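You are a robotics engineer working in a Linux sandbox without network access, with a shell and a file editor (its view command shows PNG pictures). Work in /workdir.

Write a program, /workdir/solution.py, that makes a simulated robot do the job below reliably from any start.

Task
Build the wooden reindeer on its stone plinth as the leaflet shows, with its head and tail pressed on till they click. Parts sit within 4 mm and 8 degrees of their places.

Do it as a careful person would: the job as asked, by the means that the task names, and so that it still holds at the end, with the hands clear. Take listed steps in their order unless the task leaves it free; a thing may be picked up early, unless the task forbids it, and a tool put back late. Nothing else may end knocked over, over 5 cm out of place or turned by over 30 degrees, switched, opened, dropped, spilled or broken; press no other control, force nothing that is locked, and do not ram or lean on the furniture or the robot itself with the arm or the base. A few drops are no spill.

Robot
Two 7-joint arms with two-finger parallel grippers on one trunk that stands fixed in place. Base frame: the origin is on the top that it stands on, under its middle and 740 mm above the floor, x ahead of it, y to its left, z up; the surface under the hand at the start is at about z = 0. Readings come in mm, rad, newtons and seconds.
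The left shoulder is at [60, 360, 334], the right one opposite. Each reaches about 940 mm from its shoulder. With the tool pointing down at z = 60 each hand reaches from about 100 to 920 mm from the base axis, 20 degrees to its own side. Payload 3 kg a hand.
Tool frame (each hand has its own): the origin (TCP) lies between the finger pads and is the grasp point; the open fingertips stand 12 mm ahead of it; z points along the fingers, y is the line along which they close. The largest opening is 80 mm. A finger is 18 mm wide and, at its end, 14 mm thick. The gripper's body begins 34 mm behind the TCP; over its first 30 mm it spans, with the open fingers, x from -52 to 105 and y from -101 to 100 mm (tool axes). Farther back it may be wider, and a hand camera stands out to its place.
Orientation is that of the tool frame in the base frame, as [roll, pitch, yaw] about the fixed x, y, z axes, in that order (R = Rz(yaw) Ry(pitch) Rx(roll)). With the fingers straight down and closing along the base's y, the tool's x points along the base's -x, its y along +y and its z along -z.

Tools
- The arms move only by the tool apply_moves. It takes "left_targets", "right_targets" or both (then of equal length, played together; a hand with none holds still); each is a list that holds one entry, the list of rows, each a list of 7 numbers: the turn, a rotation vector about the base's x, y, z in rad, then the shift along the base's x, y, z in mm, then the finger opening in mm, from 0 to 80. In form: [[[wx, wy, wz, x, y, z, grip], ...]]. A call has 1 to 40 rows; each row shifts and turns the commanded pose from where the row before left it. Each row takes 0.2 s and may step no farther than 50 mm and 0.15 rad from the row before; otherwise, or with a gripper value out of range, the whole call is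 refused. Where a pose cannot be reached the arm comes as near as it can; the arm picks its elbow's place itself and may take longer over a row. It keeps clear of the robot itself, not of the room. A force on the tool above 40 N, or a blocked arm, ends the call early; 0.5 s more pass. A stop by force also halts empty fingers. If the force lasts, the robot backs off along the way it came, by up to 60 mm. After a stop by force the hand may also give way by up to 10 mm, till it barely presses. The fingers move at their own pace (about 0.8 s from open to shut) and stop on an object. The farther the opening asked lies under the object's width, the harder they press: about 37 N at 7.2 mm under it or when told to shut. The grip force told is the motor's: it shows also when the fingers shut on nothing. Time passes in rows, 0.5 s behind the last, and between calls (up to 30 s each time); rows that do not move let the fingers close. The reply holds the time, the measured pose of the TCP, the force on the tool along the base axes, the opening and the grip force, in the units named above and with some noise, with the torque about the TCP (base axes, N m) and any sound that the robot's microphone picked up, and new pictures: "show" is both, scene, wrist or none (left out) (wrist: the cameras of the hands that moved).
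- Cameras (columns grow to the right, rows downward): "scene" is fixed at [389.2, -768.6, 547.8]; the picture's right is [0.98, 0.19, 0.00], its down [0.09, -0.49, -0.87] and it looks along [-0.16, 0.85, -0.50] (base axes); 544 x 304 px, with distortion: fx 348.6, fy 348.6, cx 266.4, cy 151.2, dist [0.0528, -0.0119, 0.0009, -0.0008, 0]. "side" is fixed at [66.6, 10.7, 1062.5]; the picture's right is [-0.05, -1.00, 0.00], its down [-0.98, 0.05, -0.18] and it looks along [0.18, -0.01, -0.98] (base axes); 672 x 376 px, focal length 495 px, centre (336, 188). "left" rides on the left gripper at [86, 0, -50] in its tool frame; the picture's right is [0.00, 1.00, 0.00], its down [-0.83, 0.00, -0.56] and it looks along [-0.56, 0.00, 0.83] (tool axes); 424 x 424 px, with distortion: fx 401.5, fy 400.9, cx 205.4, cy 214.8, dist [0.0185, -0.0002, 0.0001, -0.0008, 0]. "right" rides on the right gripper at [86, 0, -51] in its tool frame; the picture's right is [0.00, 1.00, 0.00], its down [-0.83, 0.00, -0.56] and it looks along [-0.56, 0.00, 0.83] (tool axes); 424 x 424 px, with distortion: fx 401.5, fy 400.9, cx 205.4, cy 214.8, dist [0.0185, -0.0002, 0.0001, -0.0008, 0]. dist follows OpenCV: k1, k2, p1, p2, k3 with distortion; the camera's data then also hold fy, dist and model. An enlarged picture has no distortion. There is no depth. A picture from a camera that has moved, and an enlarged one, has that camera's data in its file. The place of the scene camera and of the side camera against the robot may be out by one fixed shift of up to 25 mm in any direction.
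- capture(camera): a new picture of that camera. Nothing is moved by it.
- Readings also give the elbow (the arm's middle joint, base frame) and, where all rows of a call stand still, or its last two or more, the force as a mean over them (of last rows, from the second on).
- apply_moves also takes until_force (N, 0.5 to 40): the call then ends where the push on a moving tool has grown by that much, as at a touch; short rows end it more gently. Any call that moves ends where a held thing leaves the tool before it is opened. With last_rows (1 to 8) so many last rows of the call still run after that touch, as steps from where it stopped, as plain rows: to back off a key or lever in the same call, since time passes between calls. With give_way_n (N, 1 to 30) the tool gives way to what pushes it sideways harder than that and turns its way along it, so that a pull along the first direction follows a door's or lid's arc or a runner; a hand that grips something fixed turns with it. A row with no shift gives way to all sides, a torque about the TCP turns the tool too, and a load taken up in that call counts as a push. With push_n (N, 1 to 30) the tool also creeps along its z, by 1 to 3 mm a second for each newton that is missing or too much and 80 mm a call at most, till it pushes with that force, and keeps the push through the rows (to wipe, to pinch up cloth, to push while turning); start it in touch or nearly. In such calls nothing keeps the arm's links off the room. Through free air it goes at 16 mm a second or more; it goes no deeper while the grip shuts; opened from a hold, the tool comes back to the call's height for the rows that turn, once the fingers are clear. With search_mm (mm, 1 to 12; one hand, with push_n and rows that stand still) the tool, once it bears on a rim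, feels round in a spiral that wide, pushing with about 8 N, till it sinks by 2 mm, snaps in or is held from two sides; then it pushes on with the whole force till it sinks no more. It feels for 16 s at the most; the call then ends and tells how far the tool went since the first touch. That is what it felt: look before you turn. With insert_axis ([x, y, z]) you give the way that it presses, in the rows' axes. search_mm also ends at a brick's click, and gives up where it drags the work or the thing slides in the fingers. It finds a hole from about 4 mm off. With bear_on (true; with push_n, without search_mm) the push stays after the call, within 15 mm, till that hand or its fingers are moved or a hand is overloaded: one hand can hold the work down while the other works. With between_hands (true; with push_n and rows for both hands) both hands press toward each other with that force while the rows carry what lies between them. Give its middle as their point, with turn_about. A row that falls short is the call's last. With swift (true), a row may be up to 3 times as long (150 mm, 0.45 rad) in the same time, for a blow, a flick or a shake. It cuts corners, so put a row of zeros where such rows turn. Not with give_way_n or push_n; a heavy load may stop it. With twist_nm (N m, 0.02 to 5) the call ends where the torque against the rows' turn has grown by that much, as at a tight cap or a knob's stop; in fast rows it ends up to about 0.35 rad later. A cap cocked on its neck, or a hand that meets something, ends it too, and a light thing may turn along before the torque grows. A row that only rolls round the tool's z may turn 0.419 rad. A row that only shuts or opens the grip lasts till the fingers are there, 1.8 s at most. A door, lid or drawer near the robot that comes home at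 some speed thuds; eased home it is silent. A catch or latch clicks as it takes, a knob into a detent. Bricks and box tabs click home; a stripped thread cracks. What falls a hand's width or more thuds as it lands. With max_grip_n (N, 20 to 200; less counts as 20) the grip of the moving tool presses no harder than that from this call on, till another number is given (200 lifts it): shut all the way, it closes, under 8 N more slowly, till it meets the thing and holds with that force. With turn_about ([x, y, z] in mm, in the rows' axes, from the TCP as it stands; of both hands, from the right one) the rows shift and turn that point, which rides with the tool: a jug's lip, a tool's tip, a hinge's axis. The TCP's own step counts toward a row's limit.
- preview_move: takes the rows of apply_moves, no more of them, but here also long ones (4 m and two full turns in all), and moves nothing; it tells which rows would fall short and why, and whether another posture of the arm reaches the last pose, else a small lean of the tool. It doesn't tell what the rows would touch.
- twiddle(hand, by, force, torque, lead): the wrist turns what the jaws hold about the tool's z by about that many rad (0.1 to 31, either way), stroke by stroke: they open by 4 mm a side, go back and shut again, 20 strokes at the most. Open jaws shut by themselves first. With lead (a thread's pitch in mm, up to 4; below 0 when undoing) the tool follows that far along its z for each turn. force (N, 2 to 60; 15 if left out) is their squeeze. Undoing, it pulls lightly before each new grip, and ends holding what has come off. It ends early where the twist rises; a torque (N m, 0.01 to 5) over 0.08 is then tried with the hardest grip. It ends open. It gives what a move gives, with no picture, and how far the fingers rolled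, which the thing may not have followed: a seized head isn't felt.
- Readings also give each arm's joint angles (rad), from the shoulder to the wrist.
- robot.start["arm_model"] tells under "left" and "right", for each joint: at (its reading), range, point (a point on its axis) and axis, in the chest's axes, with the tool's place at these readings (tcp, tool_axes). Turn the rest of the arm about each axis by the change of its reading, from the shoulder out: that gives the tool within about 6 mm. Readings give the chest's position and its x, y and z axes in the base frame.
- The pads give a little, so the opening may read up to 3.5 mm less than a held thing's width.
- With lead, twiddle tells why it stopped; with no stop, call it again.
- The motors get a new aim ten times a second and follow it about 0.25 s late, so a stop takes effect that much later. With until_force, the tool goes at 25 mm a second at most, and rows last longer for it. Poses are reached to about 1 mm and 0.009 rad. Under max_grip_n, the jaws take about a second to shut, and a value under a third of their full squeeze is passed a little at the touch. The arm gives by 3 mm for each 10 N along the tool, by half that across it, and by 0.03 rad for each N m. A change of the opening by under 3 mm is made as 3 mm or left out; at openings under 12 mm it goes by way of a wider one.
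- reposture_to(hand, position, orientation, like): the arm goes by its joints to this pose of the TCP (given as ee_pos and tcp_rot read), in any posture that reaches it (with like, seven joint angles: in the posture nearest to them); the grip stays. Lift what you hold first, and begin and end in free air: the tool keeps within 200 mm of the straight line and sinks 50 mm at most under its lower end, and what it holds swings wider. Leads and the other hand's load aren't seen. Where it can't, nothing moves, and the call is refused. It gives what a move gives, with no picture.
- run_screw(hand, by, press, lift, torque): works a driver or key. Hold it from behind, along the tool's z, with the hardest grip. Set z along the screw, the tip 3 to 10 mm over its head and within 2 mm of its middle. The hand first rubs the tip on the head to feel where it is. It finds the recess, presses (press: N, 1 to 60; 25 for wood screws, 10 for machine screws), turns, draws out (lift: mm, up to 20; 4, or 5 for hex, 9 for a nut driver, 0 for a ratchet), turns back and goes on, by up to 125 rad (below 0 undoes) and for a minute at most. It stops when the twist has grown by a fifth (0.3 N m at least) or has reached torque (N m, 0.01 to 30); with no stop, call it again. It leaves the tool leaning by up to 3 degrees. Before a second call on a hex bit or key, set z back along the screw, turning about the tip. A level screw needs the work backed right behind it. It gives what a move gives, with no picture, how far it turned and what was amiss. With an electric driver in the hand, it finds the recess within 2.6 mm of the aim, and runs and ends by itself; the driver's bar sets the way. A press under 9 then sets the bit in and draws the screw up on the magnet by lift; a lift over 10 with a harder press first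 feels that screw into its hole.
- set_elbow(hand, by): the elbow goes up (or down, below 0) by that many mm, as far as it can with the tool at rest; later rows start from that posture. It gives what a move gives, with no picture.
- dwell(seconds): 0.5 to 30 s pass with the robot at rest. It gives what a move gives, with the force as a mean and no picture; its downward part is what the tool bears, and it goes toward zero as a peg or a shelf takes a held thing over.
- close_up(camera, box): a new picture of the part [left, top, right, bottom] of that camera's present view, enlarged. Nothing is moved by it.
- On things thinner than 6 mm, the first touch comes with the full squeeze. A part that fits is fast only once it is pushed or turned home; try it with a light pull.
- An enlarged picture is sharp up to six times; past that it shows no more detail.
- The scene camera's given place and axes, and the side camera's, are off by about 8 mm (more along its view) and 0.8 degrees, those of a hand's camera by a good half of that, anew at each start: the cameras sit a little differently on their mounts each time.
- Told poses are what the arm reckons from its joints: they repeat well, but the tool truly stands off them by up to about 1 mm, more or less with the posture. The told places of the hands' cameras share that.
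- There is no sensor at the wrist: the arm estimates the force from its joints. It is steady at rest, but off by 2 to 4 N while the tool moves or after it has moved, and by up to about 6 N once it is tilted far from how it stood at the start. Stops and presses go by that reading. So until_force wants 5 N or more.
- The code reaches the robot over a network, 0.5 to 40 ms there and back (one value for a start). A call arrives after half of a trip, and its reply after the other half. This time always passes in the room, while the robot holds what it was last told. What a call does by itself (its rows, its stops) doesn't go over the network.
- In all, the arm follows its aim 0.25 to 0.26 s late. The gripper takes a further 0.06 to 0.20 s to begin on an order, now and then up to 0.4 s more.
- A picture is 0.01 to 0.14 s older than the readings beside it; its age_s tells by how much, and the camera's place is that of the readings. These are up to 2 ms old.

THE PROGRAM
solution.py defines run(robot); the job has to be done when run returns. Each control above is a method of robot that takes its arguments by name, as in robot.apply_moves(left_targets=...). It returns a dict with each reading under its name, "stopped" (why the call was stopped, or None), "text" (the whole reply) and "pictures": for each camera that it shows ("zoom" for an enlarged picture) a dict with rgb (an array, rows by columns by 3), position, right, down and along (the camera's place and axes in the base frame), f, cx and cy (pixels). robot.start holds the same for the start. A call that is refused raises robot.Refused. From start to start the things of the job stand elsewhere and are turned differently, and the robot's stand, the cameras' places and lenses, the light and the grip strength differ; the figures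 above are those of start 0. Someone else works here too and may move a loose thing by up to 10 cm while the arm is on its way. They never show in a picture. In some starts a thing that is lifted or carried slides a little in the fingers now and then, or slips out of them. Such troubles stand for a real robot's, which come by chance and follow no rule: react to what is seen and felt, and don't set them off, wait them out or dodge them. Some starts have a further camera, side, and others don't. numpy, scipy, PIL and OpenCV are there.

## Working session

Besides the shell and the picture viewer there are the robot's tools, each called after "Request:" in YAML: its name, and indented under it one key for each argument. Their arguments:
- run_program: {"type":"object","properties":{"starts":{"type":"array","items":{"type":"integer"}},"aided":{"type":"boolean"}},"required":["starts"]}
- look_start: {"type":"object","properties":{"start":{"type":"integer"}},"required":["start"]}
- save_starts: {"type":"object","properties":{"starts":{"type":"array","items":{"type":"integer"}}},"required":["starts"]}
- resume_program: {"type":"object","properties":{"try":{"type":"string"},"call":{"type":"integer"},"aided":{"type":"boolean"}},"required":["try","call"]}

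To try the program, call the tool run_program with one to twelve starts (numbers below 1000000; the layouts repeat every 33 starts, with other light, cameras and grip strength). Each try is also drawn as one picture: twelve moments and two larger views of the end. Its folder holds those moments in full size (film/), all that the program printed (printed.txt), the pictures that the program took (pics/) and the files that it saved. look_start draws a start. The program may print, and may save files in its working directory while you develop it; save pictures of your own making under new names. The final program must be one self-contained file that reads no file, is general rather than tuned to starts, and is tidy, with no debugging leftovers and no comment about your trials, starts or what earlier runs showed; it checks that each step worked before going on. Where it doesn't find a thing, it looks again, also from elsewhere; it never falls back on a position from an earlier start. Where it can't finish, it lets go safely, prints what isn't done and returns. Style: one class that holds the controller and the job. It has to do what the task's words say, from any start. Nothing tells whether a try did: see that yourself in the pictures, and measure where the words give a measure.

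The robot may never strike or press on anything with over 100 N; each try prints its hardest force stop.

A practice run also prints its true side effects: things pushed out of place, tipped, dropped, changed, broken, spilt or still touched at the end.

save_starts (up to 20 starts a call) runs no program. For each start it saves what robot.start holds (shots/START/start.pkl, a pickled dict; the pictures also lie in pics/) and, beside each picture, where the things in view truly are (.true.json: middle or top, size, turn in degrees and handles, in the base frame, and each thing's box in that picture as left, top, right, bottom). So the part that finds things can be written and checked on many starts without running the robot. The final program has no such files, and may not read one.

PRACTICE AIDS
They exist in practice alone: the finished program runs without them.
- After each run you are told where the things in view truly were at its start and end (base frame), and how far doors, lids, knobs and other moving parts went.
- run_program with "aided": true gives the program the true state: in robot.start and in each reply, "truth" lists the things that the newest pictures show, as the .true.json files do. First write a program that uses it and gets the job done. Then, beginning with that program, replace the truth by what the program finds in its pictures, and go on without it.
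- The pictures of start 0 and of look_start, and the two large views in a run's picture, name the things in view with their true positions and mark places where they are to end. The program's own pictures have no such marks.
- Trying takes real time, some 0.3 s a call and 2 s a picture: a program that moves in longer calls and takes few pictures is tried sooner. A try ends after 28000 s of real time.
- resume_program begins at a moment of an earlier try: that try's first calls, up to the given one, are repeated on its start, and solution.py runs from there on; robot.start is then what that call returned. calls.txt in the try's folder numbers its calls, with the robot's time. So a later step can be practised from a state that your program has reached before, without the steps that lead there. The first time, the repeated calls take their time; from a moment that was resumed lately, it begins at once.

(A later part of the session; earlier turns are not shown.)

```bash
cd /workdir && cat dev/b_vis.py dev/b2_find.py
```

```text
# ---------------------------------------------------------------- pictures

def make_view(picture, hand):
    """An enlarged picture with its told camera pose, as brightness and two colour differences."""
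    u, _, v = np.linalg.svd(np.array([picture["right"], picture["down"], picture["along"]]).T)
    red, green, blue = picture["rgb"].astype(np.float32).transpose(2, 0, 1)
    colours = np.dstack([(red + green + blue) / 3, red - green, (red + green) / 2 - blue])
    told = frame(picture["position"], u @ v)
    return Record(hand=hand, told=told, pose=told, rgb=picture["rgb"], colours=cv2.GaussianBlur(colours, (0, 0), 0.8),
                  f=picture["f"], centre=np.array([picture["cx"], picture["cy"]]), blinds=[])


def project(view, points):
    local = (points - view.pose[:3, 3]) @ view.pose[:3, :3]
    return view.f * local[..., :2] / np.maximum(local[..., 2:], 1) + view.centre


def unproject(view, pixel, height):
    """Where a pixel's ray meets a level plane."""
    ray = view.pose[:3, :3] @ np.r_[(pixel - view.centre) / view.f, 1]
    return view.pose[:3, 3] + ray * (height - view.pose[2, 3]) / ray[2]


def sample(image, pixels):
    pixels = pixels.astype(np.float32)
    return cv2.remap(image, pixels[..., 0], pixels[..., 1], cv2.INTER_LINEAR, borderMode=cv2.BORDER_REPLICATE)


def outline(view, model, pose, others=()):
    """The contour samples of a thing that a view shows, with their outward normals in the picture."""
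    eye = view.pose[:3, 3]
    facing = (model.faces * (carry(inverse(pose), eye) - model.points)[:, None]).sum(2)
    index = np.flatnonzero(facing[:, 0] * facing[:, 1] < 0)
    points = carry(pose, model.points[index])
    pixels = project(view, points)
    keep = ((pixels > 4) & (pixels < np.array(view.colours.shape[1::-1]) - 5)).all(1)
    for blind, at, margin in [(model, pose, -0.2), *others, *view.blinds]:
        keep[keep] = ~hidden(points[keep], eye, blind, at, margin)
    index, points, pixels = index[keep], points[keep], pixels[keep]
    across = np.cross(model.tangents[index] @ pose[:3, :3].T, unit(points - eye))
    foreshortening = np.linalg.norm(across, axis=1)
    across *= np.sign((across * (model.faces[index].sum(1) @ pose[:3, :3].T)).sum(1))[:, None]
    flat = (across @ view.pose[:3, :3])[:, :2]
    depth = (points - eye) @ view.pose[:3, 2]
    return Record(points=points, pixels=pixels, normals=unit(flat), tones=model.tones[index], scale=view.f / depth,
                  across=across / np.maximum(np.linalg.norm(flat, axis=1), 1e-9)[:, None],
                  weights=np.minimum(model.lengths[index] * foreshortening, 2.0))


def find_edges(view, line, reach):
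    """Along each contour normal: where the picture has edges (mm outward), and how clear they are."""
    steps = np.arange(-reach - 2, reach + 3)
    tangents = line.normals[:, ::-1] * [-1, 1]
    rays = line.pixels[:, None] + steps[:, None] * line.normals[:, None]
    profile = sum(sample(view.colours, rays + k * tangents[:, None]) for k in (-2, 0, 2)) / 3
    change = profile[:, 2:] - profile[:, :-2]
    level = profile[:, 1:-1, :1] + 12
    change[..., 1:] -= change[..., :1] * profile[:, 1:-1, 1:] / level
    slope = np.linalg.norm(change * [1, 2.5, 2.0], axis=2)
    before, peak, after = slope[:, :-2], slope[:, 1:-1], slope[:, 2:]
    is_peak = (peak >= before) & (peak > after)
    offsets = steps[2:-2] + 0.5 * (before - after) / np.minimum(before - 2 * peak + after, -1e-9) * is_peak
    contrast = is_peak * peak / level[:, 1:-1, 0]
    clarity = contrast ** 2 / (contrast ** 2 + 0.08 ** 2) * np.sqrt(contrast / contrast.max(1, keepdims=True).clip(1e-6))
    return offsets / line.scale[:, None], clarity


def match(view, line):
    """The share of a contour that lies on clear edges."""
    if line.weights.sum() < 8:
        return 0.0
    offsets, clarity = find_edges(view, line, 4)
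    width = np.hypot(0.35, 0.7 / line.scale)[:, None]
    return float((clarity * np.exp(-0.5 * (offsets / width) ** 2)).max(1) @ line.weights / line.weights.sum())


def fit(views, things, widths=(2.0, 1.2, 0.7, 0.4), mounts=None):
    """Move things, and each view a little, till the models' contours lie on the pictures' edges.

    A thing's slack (radians and mm about its pivot, in its slack_axes) holds it to where it was expected.
    With mounts (a correction of each hand camera's place) those are fitted too.
    """
    hands = list(mounts or ())
    view_at, mount_at = 6 * len(things), 6 * (len(things) + len(views))
    expected = [thing.pose for thing in things]
    stiffness = np.diag(np.r_[np.zeros(view_at), np.tile(np.repeat([0.0008, 0.3], 3), len(views)) ** -2,
                              np.tile(np.repeat([0.012, 8.0], 3), len(hands)) ** -2.0] if hands else
                        np.r_[np.zeros(view_at), np.tile(np.repeat([0.0008, 0.3], 3), len(views)) ** -2])
    for i, thing in enumerate(things):
        axes = np.kron(np.eye(2), thing.slack_axes)
        stiffness[6 * i:6 * i + 6, 6 * i:6 * i + 6] = axes @ np.diag(np.array(thing.slack, float) ** -2) @ axes.T
    state = np.zeros(len(stiffness))
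    for k, hand in enumerate(hands):
        state[mount_at + 6 * k:mount_at + 6 * k + 6] = twist_between(np.eye(4), mounts[hand])
    rest = [view.pose for view in views]
    for width in widths:
        rows, found, weights, blur = [], [], [], []
        for j, view in enumerate(views):
            for i, thing in enumerate(things):
                line = outline(view, thing.model, thing.pose, [(o.model, o.pose, -0.2) for o in things if o is not thing])
                if len(line.points) < 4:
                    continue
                spread = np.hypot(width, 0.7 / line.scale)
                offsets, clarity = find_edges(view, line, int(np.ceil(2.6 * (spread * line.scale).mean())))
                row = np.zeros((len(offsets), len(state)))
                row[:, 6 * i:6 * i + 6] = np.hstack(
                    [np.cross(line.points - carry(thing.pose, thing.pivot), line.across), line.across])
                camera = -np.hstack([np.cross(line.points - view.pose[:3, 3], line.across) @ view.pose[:3, :3],
                                     line.across @ view.pose[:3, :3]])
                row[:, view_at + 6 * j:view_at + 6 * j + 6] = camera
                if hands:
                    k = mount_at + 6 * hands.index(view.hand)
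                    row[:, k:k + 6] = camera
                rows.append(row)
                found.append((offsets, clarity))
                weights.append(line.weights / np.hypot(0.7, 1 / line.scale) ** 2)
                blur.append(spread[:, None])
        step = np.zeros(len(state))
        for _ in range(6 if rows else 0):
            normal, pull = stiffness.copy(), -stiffness @ state
            for row, (offsets, clarity), weight, spread in zip(rows, found, weights, blur):
                belief = clarity * np.exp(-0.5 * ((offsets - (row @ step)[:, None]) / spread) ** 2)
                total = belief.sum(1) + 1e-12
                trusted = row.T * (weight * total / (total + 0.15))
                normal += trusted @ row
                pull += trusted @ ((belief * offsets).sum(1) / total)
            step = np.linalg.solve(normal, pull)
        state += step
        for i, thing in enumerate(things):
            thing.pose = nudged(expected[i], state[6 * i:6 * i + 6], carry(expected[i], thing.pivot))
        for k, hand in enumerate(hands):
            mounts[hand] = nudged(np.eye(4), state[mount_at + 6 * k:mount_at + 6 * k + 6], np.zeros(3))
        for j, view in enumerate(views):
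            base = view.told @ mounts[view.hand] if hands else rest[j]
            view.pose = base @ nudged(np.eye(4), state[view_at + 6 * j:view_at + 6 * j + 6], np.zeros(3))



# ---------------------------------------------------------------- finding things

def make_thing(kind, pose, slack=LOOSE):
    model = MODELS[kind]
    return Record(kind=kind, model=model, pose=pose, pivot=model.centre, slack_axes=np.eye(3), slack=slack)


def fitted(views, thing, widths):
    """A copy of a thing, fitted to views that stay as they are."""
    thing = copy.copy(thing)
    fit([copy.copy(view) for view in views], [thing], widths)
    return thing


def shows(view, point, border=20):
    pixel = project(view, point)
    return bool(((pixel > border) & (pixel < np.array(view.rgb.shape[1::-1]) - border)).all())


def middle(thing):
    return carry(thing.pose, thing.model.centre)


def grid(centre, half, cell, height):
    """A level square of cells; its columns run along x and its rows along y."""
    count = np.round(2 * np.broadcast_to(half, 2) / cell).astype(int)
    return Record(low=np.array(centre[:2]) - cell * (count - 1) / 2, size=tuple(count.tolist()), cell=cell, height=height)


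def cast(view, points, plan):
    """The cells of a grid that points cover in a view."""
    eye = view.pose[:3, 3]
    scale = (eye[2] - plan.height) / np.maximum(eye[2] - points[..., 2:], 10)
    return (eye[:2] + (points[..., :2] - eye[:2]) * scale - plan.low) / plan.cell


def fill(image, cells, value=1):
    cv2.fillConvexPoly(image, cv2.convexHull((cells * 8).astype(np.int32)), value, shift=3)


def flatten(view, plan):
    """A view laid flat on a grid: the logarithms of its colours, and which cells it shows."""
    lens = np.array([[view.f, 0, view.centre[0]], [0, view.f, view.centre[1]], [0, 0, 1]])
    eye = view.pose[:3, 3]
    warp = lens @ view.pose[:3, :3].T @ np.array([plan.cell * X, plan.cell * Y, np.r_[plan.low, plan.height] - eye]).T
    clear = np.ones(view.rgb.shape[:2], np.uint8)
    for model, pose, _ in view.blinds:
        for piece in model.solids:
            points = carry(pose, piece.points)
            if ((points - eye) @ view.pose[:3, 2]).min() > 5:
                fill(clear, project(view, points), 0)
    blur = max(0.6, 0.5 * plan.cell * view.f * abs(view.pose[2, 2]) / (eye[2] - plan.height))
    logs = np.log(cv2.GaussianBlur(view.rgb.astype(np.float32), (0, 0), blur) + 4)
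    flags = cv2.WARP_INVERSE_MAP | cv2.INTER_LINEAR
    return (cv2.warpPerspective(logs, warp, plan.size, flags=flags, borderMode=cv2.BORDER_REPLICATE),
            cv2.warpPerspective(cv2.erode(clear, np.ones((13, 13))), warp, plan.size, flags=flags) > 0)


def tint(logs):
    """Red over green, and green over blue."""
    return logs[..., :2] - logs[..., 1:]


def ramp(value, low, high):
    return np.clip((value - low) / (high - low), 0, 1).astype(np.float32)


def table_tint(views):
    """The tint that one camera gives the table, whose green fills most of its views."""
    flat = [flatten(view, grid((330, 0), (280, 600), 5, 0)) for view in views]
    tints = np.vstack([tint(logs)[seen] for logs, seen in flat])
    blush = tints @ BLUSH
    return np.median(tints[blush < np.percentile(blush, 12) + 0.04], 0)


def usual(image, span):
    """The median of an image's values (0 to 2.5) round each cell."""
    return cv2.medianBlur(np.clip(image * 100, 0, 255).astype(np.uint8), int(span / 2) * 2 + 1) / 100


def tone_map(logs, tone, table, cell):
    """How much each cell looks like a material, from 0 to 1, judged against the table's tint and the cells nearby."""
    colour = tint(logs) - table
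    warmth, blush = colour.sum(2), colour @ BLUSH
    green = ramp(blush, 0.085, 0.045)
    if tone == "stone":
        return (1 - green) * ramp(warmth, 0.45, 0.12)
    if tone == "board":
        return (1 - green) * ramp(warmth, -0.05, 0.15)
    if tone == "open":
        return np.maximum(green, ramp(warmth, 0.12, 0.2))
    if tone == "table":
        return green
    if tone == "red":
        return ramp(blush, 0.32, 0.48)
    warmer = warmth - np.clip(usual(warmth + 0.27 * green, 110 / cell), 0.17, 0.45)
    if tone == "wood":
        return ramp(warmer, 0.05, 0.17) * ramp(blush, 0.48, 0.32)
    blue = logs[..., 2] - 3.05
    return ramp(blue - usual(blue, 44 / cell), 0.04, 0.26) * ramp(warmer, 0.05, -0.05) * ramp(blush, 0.02, 0.07)


def pattern(inside, free, cell):
    """A template that gives the mean inside a silhouette less the mean round it; free cells don't count."""
    reach = 2 * int(round(max(4 / cell, 2))) + 1
    ring = (cv2.dilate(inside, cv2.getStructuringElement(cv2.MORPH_ELLIPSE, (reach, reach))) > inside) & ~free
    return (inside / max(inside.sum(), 1) - ring / max(ring.sum(), 1)).astype(np.float32)


def mosaic(views, plan, tone, tints):
    """The mean of a material's map over views (a half where none shows a cell), its highest value, and what is shown."""
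    flat = [flatten(view, plan) for view in views]
    maps = np.array([tone_map(logs, tone, tints[view.hand], plan.cell) * seen for view, (logs, seen) in zip(views, flat)])
    count = sum(seen for _, seen in flat)
    return ((maps.sum(0) + 0.05) / (count + 0.1)).astype(np.float32), maps.max(0), count > 0


def find_slab(image, plan, kind, yaws=range(0, 180, 3)):
    """The best place of a thing's footprint in a mosaic: its score and pose. That place is wiped out."""
    model, best = MODELS[kind], (-2, None)
    count = int(np.linalg.norm(model.corners[:, :2], axis=1).max() / plan.cell) + 6
    for yaw in yaws:
        inside = np.zeros((2 * count + 1,) * 2, np.uint8)
        fill(inside, (model.corners @ turn(Z, yaw).T)[:, :2] / plan.cell + count)
        scores = cv2.filter2D(image, -1, pattern(inside, inside > 0, plan.cell), borderType=cv2.BORDER_REPLICATE)
        _, score, _, cell = cv2.minMaxLoc(scores)
        if score > best[0]:
            best = score, frame([*(plan.low + np.array(cell) * plan.cell), plan.height], turn(Z, yaw))
    fill(image, (carry(best[1], model.corners)[:, :2] - plan.low) / plan.cell, 0.3)
    return best


def find_plinth(views, tints):
    """The plinth, as the best of a few stone-coloured patches, or None."""
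    plan = grid((370, 0), (380, 700), 4, PLINTH_TOP)
    image, found = mosaic(views, plan, "stone", tints)[0], []
    for _ in range(4):
        score, pose = find_slab(image, plan, "plinth")
        thing = make_thing("plinth", pose, LOOSE)
        rated = [agreement([view], fitted([view], thing, (6, 4, 2.5, 1.5, 1))) for view in views if shows(view, middle(thing))]
        found.append((score + max(rated, default=0), thing))
    score, thing = max(found, key=lambda pair: pair[0])
    return thing if score > 0.9 else None


def find_room(views, tints):
    """Where the table's free top ends ahead, to the left and to the right, and the pose of the leaflet."""
    plan = grid((400, 0), (500, 900), 4, 0)
    green = cv2.morphologyEx((mosaic(views, plan, "table", tints)[1] > 0.5).astype(np.uint8), cv2.MORPH_OPEN, np.ones((5, 5)))
    xs, ys = (plan.low[k] + plan.cell * np.flatnonzero(green.sum(k) > 12) for k in (0, 1))
    closed = 1 - mosaic(views, plan, "open", tints)[1]
    rows, columns = np.indices(closed.shape) * plan.cell + plan.low[::-1, None, None]
    closed[(columns < 300) | (columns > xs[-1]) | (rows > ys[-1]) | (rows < ys[0])] = 0.45
    return Record(far=xs[-1], left=ys[-1], right=ys[0], sheet=find_slab(closed, plan, "sheet", range(-6, 7, 2))[1])


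def resting(kind):
    """The poses in which a part may stand, stick or lie on the plane z = 0, with its middle over the origin."""
    model, poses = MODELS[kind], []
    for down, sunk, yaws in PARTS[kind].rests:
        for axes in turn(Z, np.array(yaws)) @ swing(down, -Z):
            poses.append(frame([*-(axes @ model.centre)[:2], -(model.corners @ axes[2]).min() - sunk], axes))
    return np.array(poses)


def hunt(views, kind, centre, reach, tints, floors=(0, BOARD_TOP)):
    """Poses near a place in which a part's silhouette fits the colours of views, best first, with their scores."""
    model, tone = MODELS[kind], PARTS[kind].tone
    cell = float(np.clip(model.radius / 30, 0.8, 1.8))
    poses = np.vstack([frame([*centre[:2], floor]) @ resting(kind) for floor in floors])
    height = carry(poses, model.centre)[:, 2].mean()
    pieces = [(s.tone == tone, carry(poses, s.points)) for s in model.solids if not s.paint]
    steps, total, weight = int(reach / cell), 0, 0
    for view in views:
        eye = view.pose[:3, 3]
        half = model.radius * 1.3 * np.linalg.norm(eye - [*centre[:2], height]) / (eye[2] - height) + 10
        small = grid(centre, half, cell, height)
        large = grid(centre, (small.size[0] / 2 + steps) * cell, cell, height)
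        logs, seen = flatten(view, large)
        share = cv2.resize(seen.astype(np.float32), (5, 5), interpolation=cv2.INTER_AREA)[1:4, 1:4].mean()
        if share < 0.6:
            continue
        image = np.where(seen, tone_map(logs, tone, tints[view.hand], cell), np.float32(0.3))
        cells, scores = [(main, cast(view, points, small)) for main, points in pieces], []
        for k in range(len(poses)):
            labels = np.zeros(small.size, np.uint8)
            for main, points in sorted(cells, key=lambda piece: piece[0]):
                fill(labels, points[k], 1 + main)
            scores.append(cv2.matchTemplate(image, pattern(labels >> 1, labels > 0, cell), cv2.TM_CCORR))
        total, weight = total + share ** 3 * np.array(scores), weight + share ** 3
    if not weight:
        return []
    scores = total.reshape(len(poses), -1) / weight
    shifts = (np.array(np.unravel_index(scores.argmax(1), total.shape[1:]))[::-1].T - steps) * cell
    poses = frame(np.c_[shifts, np.zeros(len(poses))]) @ poses
    return [(scores[k].max(), poses[k]) for k in np.argsort(-scores.max(1))]


def spots(views, tone, tints, inside):
    """Places where views show a patch of a material's colour and of a part's size, largest first."""
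    found = []
    for view in views:
        plan = grid(unproject(view, view.centre, 30), 360, 1.5, 30)
        logs, seen = flatten(view, plan)
        mask = (tone_map(logs, tone, tints[view.hand], plan.cell) > 0.55) & seen
        _, _, stats, centres = cv2.connectedComponentsWithStats(mask.astype(np.uint8))
        found += [(area, plan.low + centre * plan.cell) for area, centre in zip(stats[1:, 4] * plan.cell ** 2, centres[1:])
                  if 90 < area < 12000]
    places = []
    for _, place in sorted(found, key=lambda spot: -spot[0]):
        if inside(place) and all(np.linalg.norm(place - other) > 24 for other in places):
            places.append(place)
    return places


def agreement(views, thing, others=()):
    """How well a thing's contour lies on edges in those views that show it, from 0 to 1."""
    lines = [outline(view, thing.model, thing.pose, [(o.model, o.pose, -0.2) for o in others]) for view in views]
    lengths = np.array([line.weights.sum() for line in lines])
    return float(lengths @ [match(view, line) for view, line in zip(views, lines)] / (lengths.sum() + 15))


def identify(views, kind, centre, reach, tints, others=(), tries=4):
    """The part of a kind that fits views best near a place, with a score from 0 to 1; or None."""
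    tried, best = [], None
    for score, pose in hunt(views, kind, centre, reach, tints):
        if len(tried) == tries or score < 0.22:
            break
        thing = make_thing(kind, pose)
        if any(apart(thing, other) < 0.2 * thing.model.radius for other in tried):
            continue
        tried.append(thing)
        thing = fitted([view for view in views if shows(view, middle(thing))], thing, (2.5, 1.5, 0.9, 0.6))
        thing.score = 0.7 * agreement(views, thing, others) + 0.3 * score
        if best is None or thing.score > best.score:
            best = thing
    return best


def apart(a, b):
    """How far two poses of a part differ, in mm at the part's worst corner, given its symmetries."""
    corners = a.model.corners[::8]
    return np.linalg.norm(carry(a.pose @ PARTS[a.kind].twins, corners) - carry(b.pose, corners), axis=2).max(1).min()


def find_parts(views, wanted, tints, inside, known=()):
    """The wanted parts (a list of kinds), as far as views show them in places that known things don't fill."""
    found = []
    for tone in sorted({PARTS[kind].tone for kind in wanted}):
        for place in spots(views, tone, tints, inside):
            found += [identify(views, kind, place, 26, tints, known, 2) for kind in sorted(set(wanted)) if PARTS[kind].tone == tone]
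    wanted, parts = list(wanted), []
    for thing in sorted(filter(None, found), key=lambda thing: -thing.score):
        if thing.kind in wanted and thing.score > 0.36 and not any(overlap(thing, other) for other in [*parts, *known]):
            wanted.remove(thing.kind)
            parts.append(thing)
    return parts


def overlap(a, b):
    """Whether two things fill much the same place."""
    return any((np.min([box_distance(carry(p.pose, p.model.skin), q.pose @ pose, half) for pose, half in q.model.boxes], 0) < 2).mean() > 0.3
               for p, q in ((a, b), (b, a)))


# ---------------------------------------------------------------- grasps

@functools.lru_cache(None)
def grasps(kind):
    """Ways to hold a part: tool poses in its frame by direction and by offset of the pads, their widths and costs."""
    own = boxes_of(make_thing(kind, np.eye(4)))
    offsets = np.array([(x, 0, z) for z in (0, 2, -2.5, -4.8, -6.5, -8.2) for x in (0, -3, 3, -6, 6)], float)
    poses, widths, costs = [], [], []
    for point, axis, width, play, cost in PARTS[kind].holds:
        axes = (swing(Y, axis) @ turn(Y, ROUND)[:, None] @ turn(Z, [0, 180])).reshape(-1, 3, 3)
        tools = frame(point, axes)[:, None] @ frame(offsets - 3 * Z)
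        flat = tools.reshape(-1, 4, 4)
        room = np.minimum.reduce([palm_room(flat, own) - 4, finger_room(flat, width + 2, own)]
                                 + [finger_room(backed(flat, back), width + 10, own) - 1 for back in (0, 8, 16, 26)])
        poses.append(tools)
        widths += [width] * len(tools)
        costs.append(np.where(room.reshape(len(tools), -1) > 0, cost + (offsets ** 2).sum(1) / play ** 2, np.inf))
    return np.vstack(poses), np.array(widths), np.vstack(costs)


def grasp_costs(kind, poses, obstacles, margin, slant):
    """The cost of each grasp on a part at each of these poses, by direction, offset and pose.

    The fingers open by a margin on each side; a tool that slants by that many degrees costs 1.
    """
    holds, widths, own = grasps(kind)
    costs = np.full(own.shape + (len(poses),), np.inf)
    tools = poses @ holds[:, None, 0]
    slants = angle(tools[..., :3, 2], -Z)
    way, pose = np.nonzero((slants < 92) & np.isfinite(own).any(1)[:, None])
    tools = tools[way, pose]
    sweep = np.minimum.reduce([palm_room(t, obstacles, 20) for t in (backed(tools, APPROACH), shifted(tools, 70 * Z))])
    hopeful = (sweep > 3) & (palm_room(tools, obstacles, 0) > -8)
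    for width in np.unique(widths):
        index = np.flatnonzero(hopeful & (widths[way] == width))
        k, offset = np.nonzero(np.isfinite(own[way[index]]))
        k = index[k]
        tools = poses[pose[k]] @ holds[way[k], offset]
        room = finger_room(tools, width + 2 * margin, obstacles, 5)
        k, offset, tools, room = (array[room > 0.9] for array in (k, offset, tools, room))
        for gap, at in ((width, tools), (width, shifted(tools, 12 * Z)), (width + 2 * margin, backed(tools, 12)),
                        (width + 2 * margin, backed(tools, 28))):
            room = np.minimum(room, finger_room(at, gap, obstacles, 5))
        palm = np.minimum.reduce([sweep[k], palm_room(tools, obstacles, 20), palm_room(shifted(tools, 25 * Z), obstacles, 20)])
        cost = 0.5 * (1 - room / 5) ** 2 + 1.5 * (1 - palm / 20) ** 3 + (slants[way[k], pose[k]] / slant) ** 2
        costs[way[k], offset, pose[k]] = np.where((room > 0.9) & (palm > 2.5), cost, np.inf)
    return costs


def upright_twin(thing):
    """A round part's pose, spun about its axis so that its y is level."""
    axis = thing.pose[:3, 2]
    if len(PARTS[thing.kind].twins) < len(SPUN) or angle(axis * np.sign(axis[2]), Z) < 3:
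        return thing.pose
    level = unit(np.cross(Z, axis))
    return frame(thing.pose[:3, 3], np.column_stack([np.cross(level, axis), level, axis]))
```

```bash
cd /workdir && cat dev/c_motion.py
```

```text
class ReindeerBuilder:
    """Drives the two arms and builds the reindeer with them."""

    def __init__(self, robot):
        self.robot = robot
        self.state = start = robot.start
        self.random = np.random.default_rng(0)
        chest = frame(start["chest position"], np.array(start["chest axes"]).T)
        self.arms = {hand: arm_model(start["arm_model"][hand], chest) for hand in HANDS}
        self.aim = {hand: self.tool(hand) for hand in HANDS}
        self.opening = {hand: float(min(80, start[hand + "_finger_gap"])) for hand in HANDS}
        self.lens = start["pictures"]["left"]
        self.told_mount = {hand: inverse(self.tool(hand)) @ make_view(start["pictures"][hand], hand).told for hand in HANDS}
        self.mounts = {hand: np.eye(4) for hand in HANDS}
        self.load = {hand: None for hand in HANDS}
        self.tints, self.bounds, self.sheet = {}, None, None
        self.boards, self.loose, self.built = [], [], []
        self.heard = []

    # ------------------------------------------------------------ readings and plain moves

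    def tool(self, hand):
        return frame(self.state[hand + "_ee_pos"], Rotation.from_euler("xyz", self.state[hand + "_tcp_rot"]).as_matrix())

    def joints(self, hand):
        return np.array(self.state[hand + "_joint angles"])

    def gap(self, hand):
        return self.state[hand + "_finger_gap"]

    def force(self, hand):
        return np.array(self.state[hand + "_contact_force"])

    def rows(self, hand, goal, step):
        twist = twist_between(self.aim[hand], goal)
        count = max(1, int(np.ceil(max(np.linalg.norm(twist[3:]) / step, np.linalg.norm(twist[:3]) / (0.004 * step)))))
        return [[*map(float, twist / min(count, 36)), self.opening[hand]]] * min(count, 36)

    def move(self, hand, goal, step=20.0, still=0, **options):
        """Go straight to a pose, then rest for some rows. False if the move was stopped."""
        start = self.aim[hand]
        rows = self.rows(hand, goal, step) + [[0, 0, 0, 0, 0, 0, self.opening[hand]]] * still
        self.state = self.robot.apply_moves(**{hand + "_targets": [rows]}, **options)
        self.heard.append("click" in self.state["text"].lower())
        self.aim[hand] = goal
        if self.state["stopped"] or np.linalg.norm(self.force(hand)) < 5 < np.linalg.norm(twist_between(goal, self.tool(hand))[3:]):
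            twist, got = twist_between(start, goal), self.tool(hand)[:3, 3] - start[:3, 3]
            share = got @ twist[3:] / max(twist[3:] @ twist[3:], 1e-6)
            on_line = nudged(start, np.clip(share, 0, 1) * twist, start[:3, 3])
            off = np.linalg.norm(on_line[:3, 3] - self.tool(hand)[:3, 3])
            self.aim[hand] = on_line if off < 2.5 else self.tool(hand)
            return False
        return True

    def jaws(self, hand, opening):
        self.opening[hand] = float(np.clip(opening, 0, 80))
        self.move(hand, self.aim[hand])

    def in_reach(self, hand, *goals):
        """Whether the arm's own controller can follow straight lines through these poses."""
        rows = [[*map(float, twist_between(a, b) / 4), self.opening[hand]]
                for a, b in zip((self.aim[hand],) + goals, goals) for _ in range(4)]
        return "fall short" not in self.robot.preview_move(**{hand + "_targets": [rows]})["text"]

    # ------------------------------------------------------------ free space

    def obstacles(self, *skip):
        """The table, the walls, the camera post, and all things but those to be skipped."""
        room = self.bounds or Record(far=650, left=545, right=-900)
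        result = [slab([-900, -1500, -500], [1500, 1500, 0]), slab([room.far - 8, -1500, 0], [1500, 1500, 1500]),
                  slab([-900, room.left - 8, 0], [1500, 1500, 1500]), slab([-900, -1500, 0], [1500, room.right - 60, 160]),
                  slab([-70, -50, 0], [50, 50, 60]), slab([-90, -30, 50], [90, 30, 115]),
                  slab([-200, -25, 0], [15, 25, 1500]), slab([-250, -150, 780], [120, 150, 1500])]
        if self.bounds is None:
            return result + [slab([0, -900, 0], [900, 900, 130]), slab([500, -900, 0], [900, 900, 270])]
        for things, swell in (([self.sheet], 3), (self.boards + self.built, 0), (self.loose, 2)):
            result += [box for thing in things if not any(thing is other for other in skip) for box in boxes_of(thing, swell)]
        return result

    def robot_obstacles(self, hand, other_joints=None):
        """Both arms' feet and the other arm with its load, as obstacles."""
        other = OTHER[hand]
        tool, centres, radii = link_balls(self.arms[other], np.atleast_2d(
            self.joints(other) if other_joints is None else other_joints))
        balls = [(c, r) for row in centres for c, r in zip(row, radii)]
        balls += [(arm.points[0] * [1, 1, 0] + ball[:3], ball[3]) for arm in self.arms.values() for ball in FOOT_BALLS]
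        result = [(frame(c), np.zeros(3), r + 8) for c, r in balls]
        if self.load[other]:
            load = self.load[other]
            result += [(at @ load.grip @ pose, half, 0.0) for at in tool for pose, half in load.thing.model.boxes]
        return result

    def hand_room(self, hand, tools, obstacles):
        """Free space round the gripper at each of these poses."""
        return np.minimum(finger_room(tools, self.gap(hand), obstacles), palm_room(tools, obstacles))

    def arm_room(self, hand, joints, obstacles):
        """Free space round the links from the elbow to the wrist in each posture, and between them and the shoulder."""
        _, centres, radii = link_balls(self.arms[hand], joints)
        links = slice(5, -len(BULK_BALLS))
        own = np.linalg.norm(centres[:, 9:, None] - centres[:, None, :5], axis=3) - radii[9:, None] - radii[:5] - 4
        bent = np.linalg.norm(centres[:, -len(BULK_BALLS):, None] - centres[:, None, 7:11], axis=3) \
            - radii[-len(BULK_BALLS):, None] - radii[7:11] + 8
        return np.minimum.reduce([distance(centres[:, links], radii[links] + 6, obstacles), own.min((1, 2)), bent.min((1, 2))])

    def room_for(self, hand, joints, obstacles):
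        """Free space round the whole arm, with what it holds, in each posture."""
        tools = forward(self.arms[hand], joints)[0]
        room = np.minimum(self.arm_room(hand, joints, obstacles), self.hand_room(hand, tools, obstacles))
        if self.load[hand]:
            load = self.load[hand]
            room = np.minimum(room, distance(carry(tools @ load.grip, load.thing.model.skin), 3.0, obstacles))
        return room

    def postures(self, hand, poses, obstacles, seeds=8):
        """For each sequence of tool poses, the best postures that run through it, and their cost."""
        arm, (count, length) = self.arms[hand], poses.shape[:2]
        starts = REST_POSTURE + self.random.normal(size=(count, seeds, 7)) * [0.6, 0.4, 0.6, 0.3, 1.1, 0.6, 1.4]
        starts[:, 0], starts[:, 1] = self.joints(hand), REST_POSTURE
        poses, joints = np.repeat(poses, seeds, 0), np.zeros((count * seeds, length, 7))
        live, previous = np.arange(count * seeds), starts.reshape(-1, 7)
        cost = np.zeros(count * seeds)
        for k in range(length):
            if len(live):
                joints[live, k], good = solve(arm, poses[live, k], previous, 10 if k else 30)
                room = self.arm_room(hand, joints[live, k], obstacles)
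                good &= (room > 0) & ((np.abs(joints[live, k] - previous).max(1) < 0.5) | (k == 0))
                edge = np.minimum(joints[live, k] - arm.low, arm.high - joints[live, k])
                cost[live] = np.maximum(cost[live], (((joints[live, k] - REST_POSTURE) * [.4, .6, .6, .2, .45, .3, .15]) ** 2).sum(1)
                                        + 1.5 * (1 - room / 40) ** 2 + 20 * (np.maximum(0, 0.35 - edge) ** 2).sum(1))
                cost[live[~good]] = np.inf
                live, previous = live[good], joints[live[good], k]
        cost = cost.reshape(count, seeds)
        best = cost.argmin(1)
        return joints.reshape(count, seeds, length, 7)[np.arange(count), best], cost.min(1)

    # ------------------------------------------------------------ travel

    def route(self, hand, goal, obstacles):
        """Postures to pass through so that straight joint moves lead to the goal in free space, or None."""
        arm, start = self.arms[hand], self.joints(hand)
        ends = np.array([start, goal])
        need = np.clip(self.room_for(hand, ends, obstacles) - 1.5, -10, 16)

        def free(a, b):
            length = np.abs(b - a).max(1)
            result = np.ones(len(a), bool)
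            for spacing in (0.5, 0.06):
                index = np.flatnonzero(result)
                if len(index):
                    counts = np.ceil(length[index] / spacing).astype(int) + 1
                    owner = np.repeat(index, counts)
                    share = np.concatenate([np.linspace(0, 1, n + 2)[1:-1] for n in counts])
                    joints = a[owner] + share[:, None] * (b - a)[owner]
                    away = np.abs(joints[:, None] - ends).max(2)
                    wanted = np.minimum(16, (need + 25 * np.maximum(0, away - 0.1)).min(1))
                    result[owner[self.room_for(hand, joints, obstacles) < wanted]] = False
            return result

        if free(ends[:1], ends[1:])[0]:
            return [goal]
        tools = forward(arm, ends)[0]
        for spread in (0.25, 0.5, 0.9):
            lifts = self.random.normal(size=(2, 20, 3)) * 200 * spread + [0, 0, 130]
            raised = solve(arm, (frame(lifts) @ tools[:, None]).reshape(-1, 4, 4), np.repeat(ends, 20, 0))[0]
            mixed = self.random.dirichlet([1, 1, 1], 50) @ np.vstack([ends, PARKED])
            vias = np.vstack([raised, mixed + self.random.normal(size=mixed.shape) * spread])
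            vias = np.clip(vias, arm.low + 0.12, arm.high - 0.12)
            vias = vias[self.room_for(hand, vias, obstacles) > 18]
            first, last = (vias[free(np.broadcast_to(end, vias.shape), vias)] for end in ends)
            if len(first) and len(last):
                i, j = np.indices((len(first), len(last))).reshape(2, -1)
                length = sum(np.linalg.norm(d, axis=1) for d in (first[i] - start, last[j] - first[i], goal - last[j]))
                for chunk in np.array_split(np.argsort(length)[:240], 8):
                    good = chunk[free(first[i[chunk]], last[j[chunk]])] if len(chunk) else chunk
                    if len(good):
                        return [first[i[good[0]]], last[j[good[0]]], goal]
        return None

    def travel(self, hand, joints, pose=None):
        """Go through free space to a posture; pose is the tool's exact goal. False if it can't."""
        path = self.route(hand, joints, self.obstacles() + self.robot_obstacles(hand))
        if path is None:
            return False
        stops = [stop for a, b in zip([self.joints(hand)] + path, path) if np.abs(b - a).max() > 1e-6
                 for stop in np.linspace(a, b, int(np.ceil((np.abs(b - a) / [1, 1, 1, 1, 1.3, 1.3, 2.5]).max())) + 1)[1:]]
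        for stop in stops:
            goal = pose if pose is not None and stop is stops[-1] else forward(self.arms[hand], stop[None])[0][0]
            try:
                self.state = self.robot.reposture_to(
                    hand=hand, position=goal[:3, 3].tolist(), like=stop.tolist(),
                    orientation=Rotation.from_matrix(goal[:3, :3]).as_euler("xyz").tolist())
            except self.robot.Refused:
                return False
            arrived = not self.state["stopped"] and np.linalg.norm(twist_between(goal, self.tool(hand))[3:]) < 4
            self.aim[hand] = goal if arrived else self.tool(hand)
            if not arrived:
                return False
        return True

    def park(self, hand):
        return np.abs(self.joints(hand) - PARKED).max() < 0.2 or self.travel(hand, PARKED)

    # ------------------------------------------------------------ looking

    def camera(self, hand, tool=None):
        return (self.tool(hand) if tool is None else tool) @ self.told_mount[hand] @ self.mounts[hand]

    def snap(self, hand, target=None, size=0):
        """A picture from a hand's camera, enlarged so as to span a size (mm) round a target."""
        height, width = self.lens["rgb"].shape[:2]
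        half, middle = min(height, width) / 2, np.array([width, height]) / 2
        if target is not None:
            local = carry(inverse(self.camera(hand)), target)
            scale = self.lens["f"] / max(local[2], 30)
            half = np.clip(scale * size / 2, half / 4, half)
            middle = np.clip(local[:2] * scale + [self.lens["cx"], self.lens["cy"]], half, 2 * middle - half)
        corner = np.floor(middle - half).astype(int)
        box = [*corner.tolist(), *(corner + int(2 * half)).tolist()]
        view = make_view(self.robot.close_up(camera=hand, box=box)["pictures"]["zoom"], hand)
        view.pose = view.told @ self.mounts[hand]
        view.blinds = [(hand_shape(round(self.gap(h)), h != hand), self.tool(h), 1.2 if h == hand else 2.0) for h in HANDS]
        return view

    def view_poses(self, hand, target, directions, ranges, rolls):
        """Tool poses whose camera looks at a target from directions, distances and rolls; with the direction of each."""
        toward = -unit(directions)
        right = unit(np.cross(Z + 1e-3 * X, -toward))
        axes = np.stack([right, np.cross(toward, right), toward], -1)
        cameras = (frame(target, axes)[:, None, None] @ frame(-np.outer(ranges, Z))[:, None] @ frame(axes=turn(Z, rolls)))
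        return cameras.reshape(-1, 4, 4) @ inverse(self.camera(hand, np.eye(4))), np.repeat(
            np.arange(len(toward)), len(ranges) * len(rolls))

    def go_to_best(self, hand, tools, costs, obstacles=None, most=160):
        """Travel to the cheapest of these tool poses that can be reached. Returns its index, or None."""
        obstacles = obstacles or self.obstacles() + self.robot_obstacles(hand)
        room = self.hand_room(hand, tools, obstacles)
        costs = np.where(room > 14, costs + (1 - room / 40), np.inf)
        order = np.argsort(costs)[:np.isfinite(costs).sum()]
        for chunk in (order[k:k + most] for k in range(0, min(len(order), 5 * most), most)):
            joints, cost = self.postures(hand, tools[chunk, None], obstacles, seeds=5)
            cost += costs[chunk] + 0.15 * np.abs(joints[:, 0] - self.joints(hand)).max(1)
            for k in np.argsort(cost)[:4]:
                if np.isfinite(cost[k]) and self.travel(hand, joints[k, 0], tools[chunk[k]]):
                    return chunk[k]
        return None


    def look(self, hand, points, elevation, ranges, earlier=(), blinds=(), obstacles=None):
        """Bring a hand's camera to where it sees points from about an elevation, and from aside of earlier views."""
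        points = np.atleast_2d(points)
        target = points.mean(0)
        heights, bearings = np.radians([(h, b) for h in (12, 22, 34, 48, 62, 76, 89.9) if abs(h - elevation) < 42
                                        for b in range(0, 360, 20 if h < 70 else 45 if h < 80 else 360)]).T
        directions = np.c_[np.cos(heights) * np.cos(bearings), np.cos(heights) * np.sin(bearings), np.sin(heights)]
        costs = ((np.degrees(heights) - elevation) / 22) ** 2
        for view in earlier:
            costs += 5 * (1 - np.linalg.norm(np.cross(directions, unit(view.pose[:3, 3] - target)), axis=1))
        for k, direction in enumerate(directions if blinds else ()):
            eye = target + ranges[0] * direction
            costs[k] += 6 * np.any([hidden(points, eye, *blind) for blind in blinds], 0).mean()
        tools, index = self.view_poses(hand, target, directions, ranges, np.arange(0, 360, 40))
        far = np.linalg.norm(self.camera(hand, tools)[:, :3, 3] - target, axis=1) - ranges[0]
        return self.go_to_best(hand, tools, costs[index] + np.abs(far) / 120, obstacles) is not None
```

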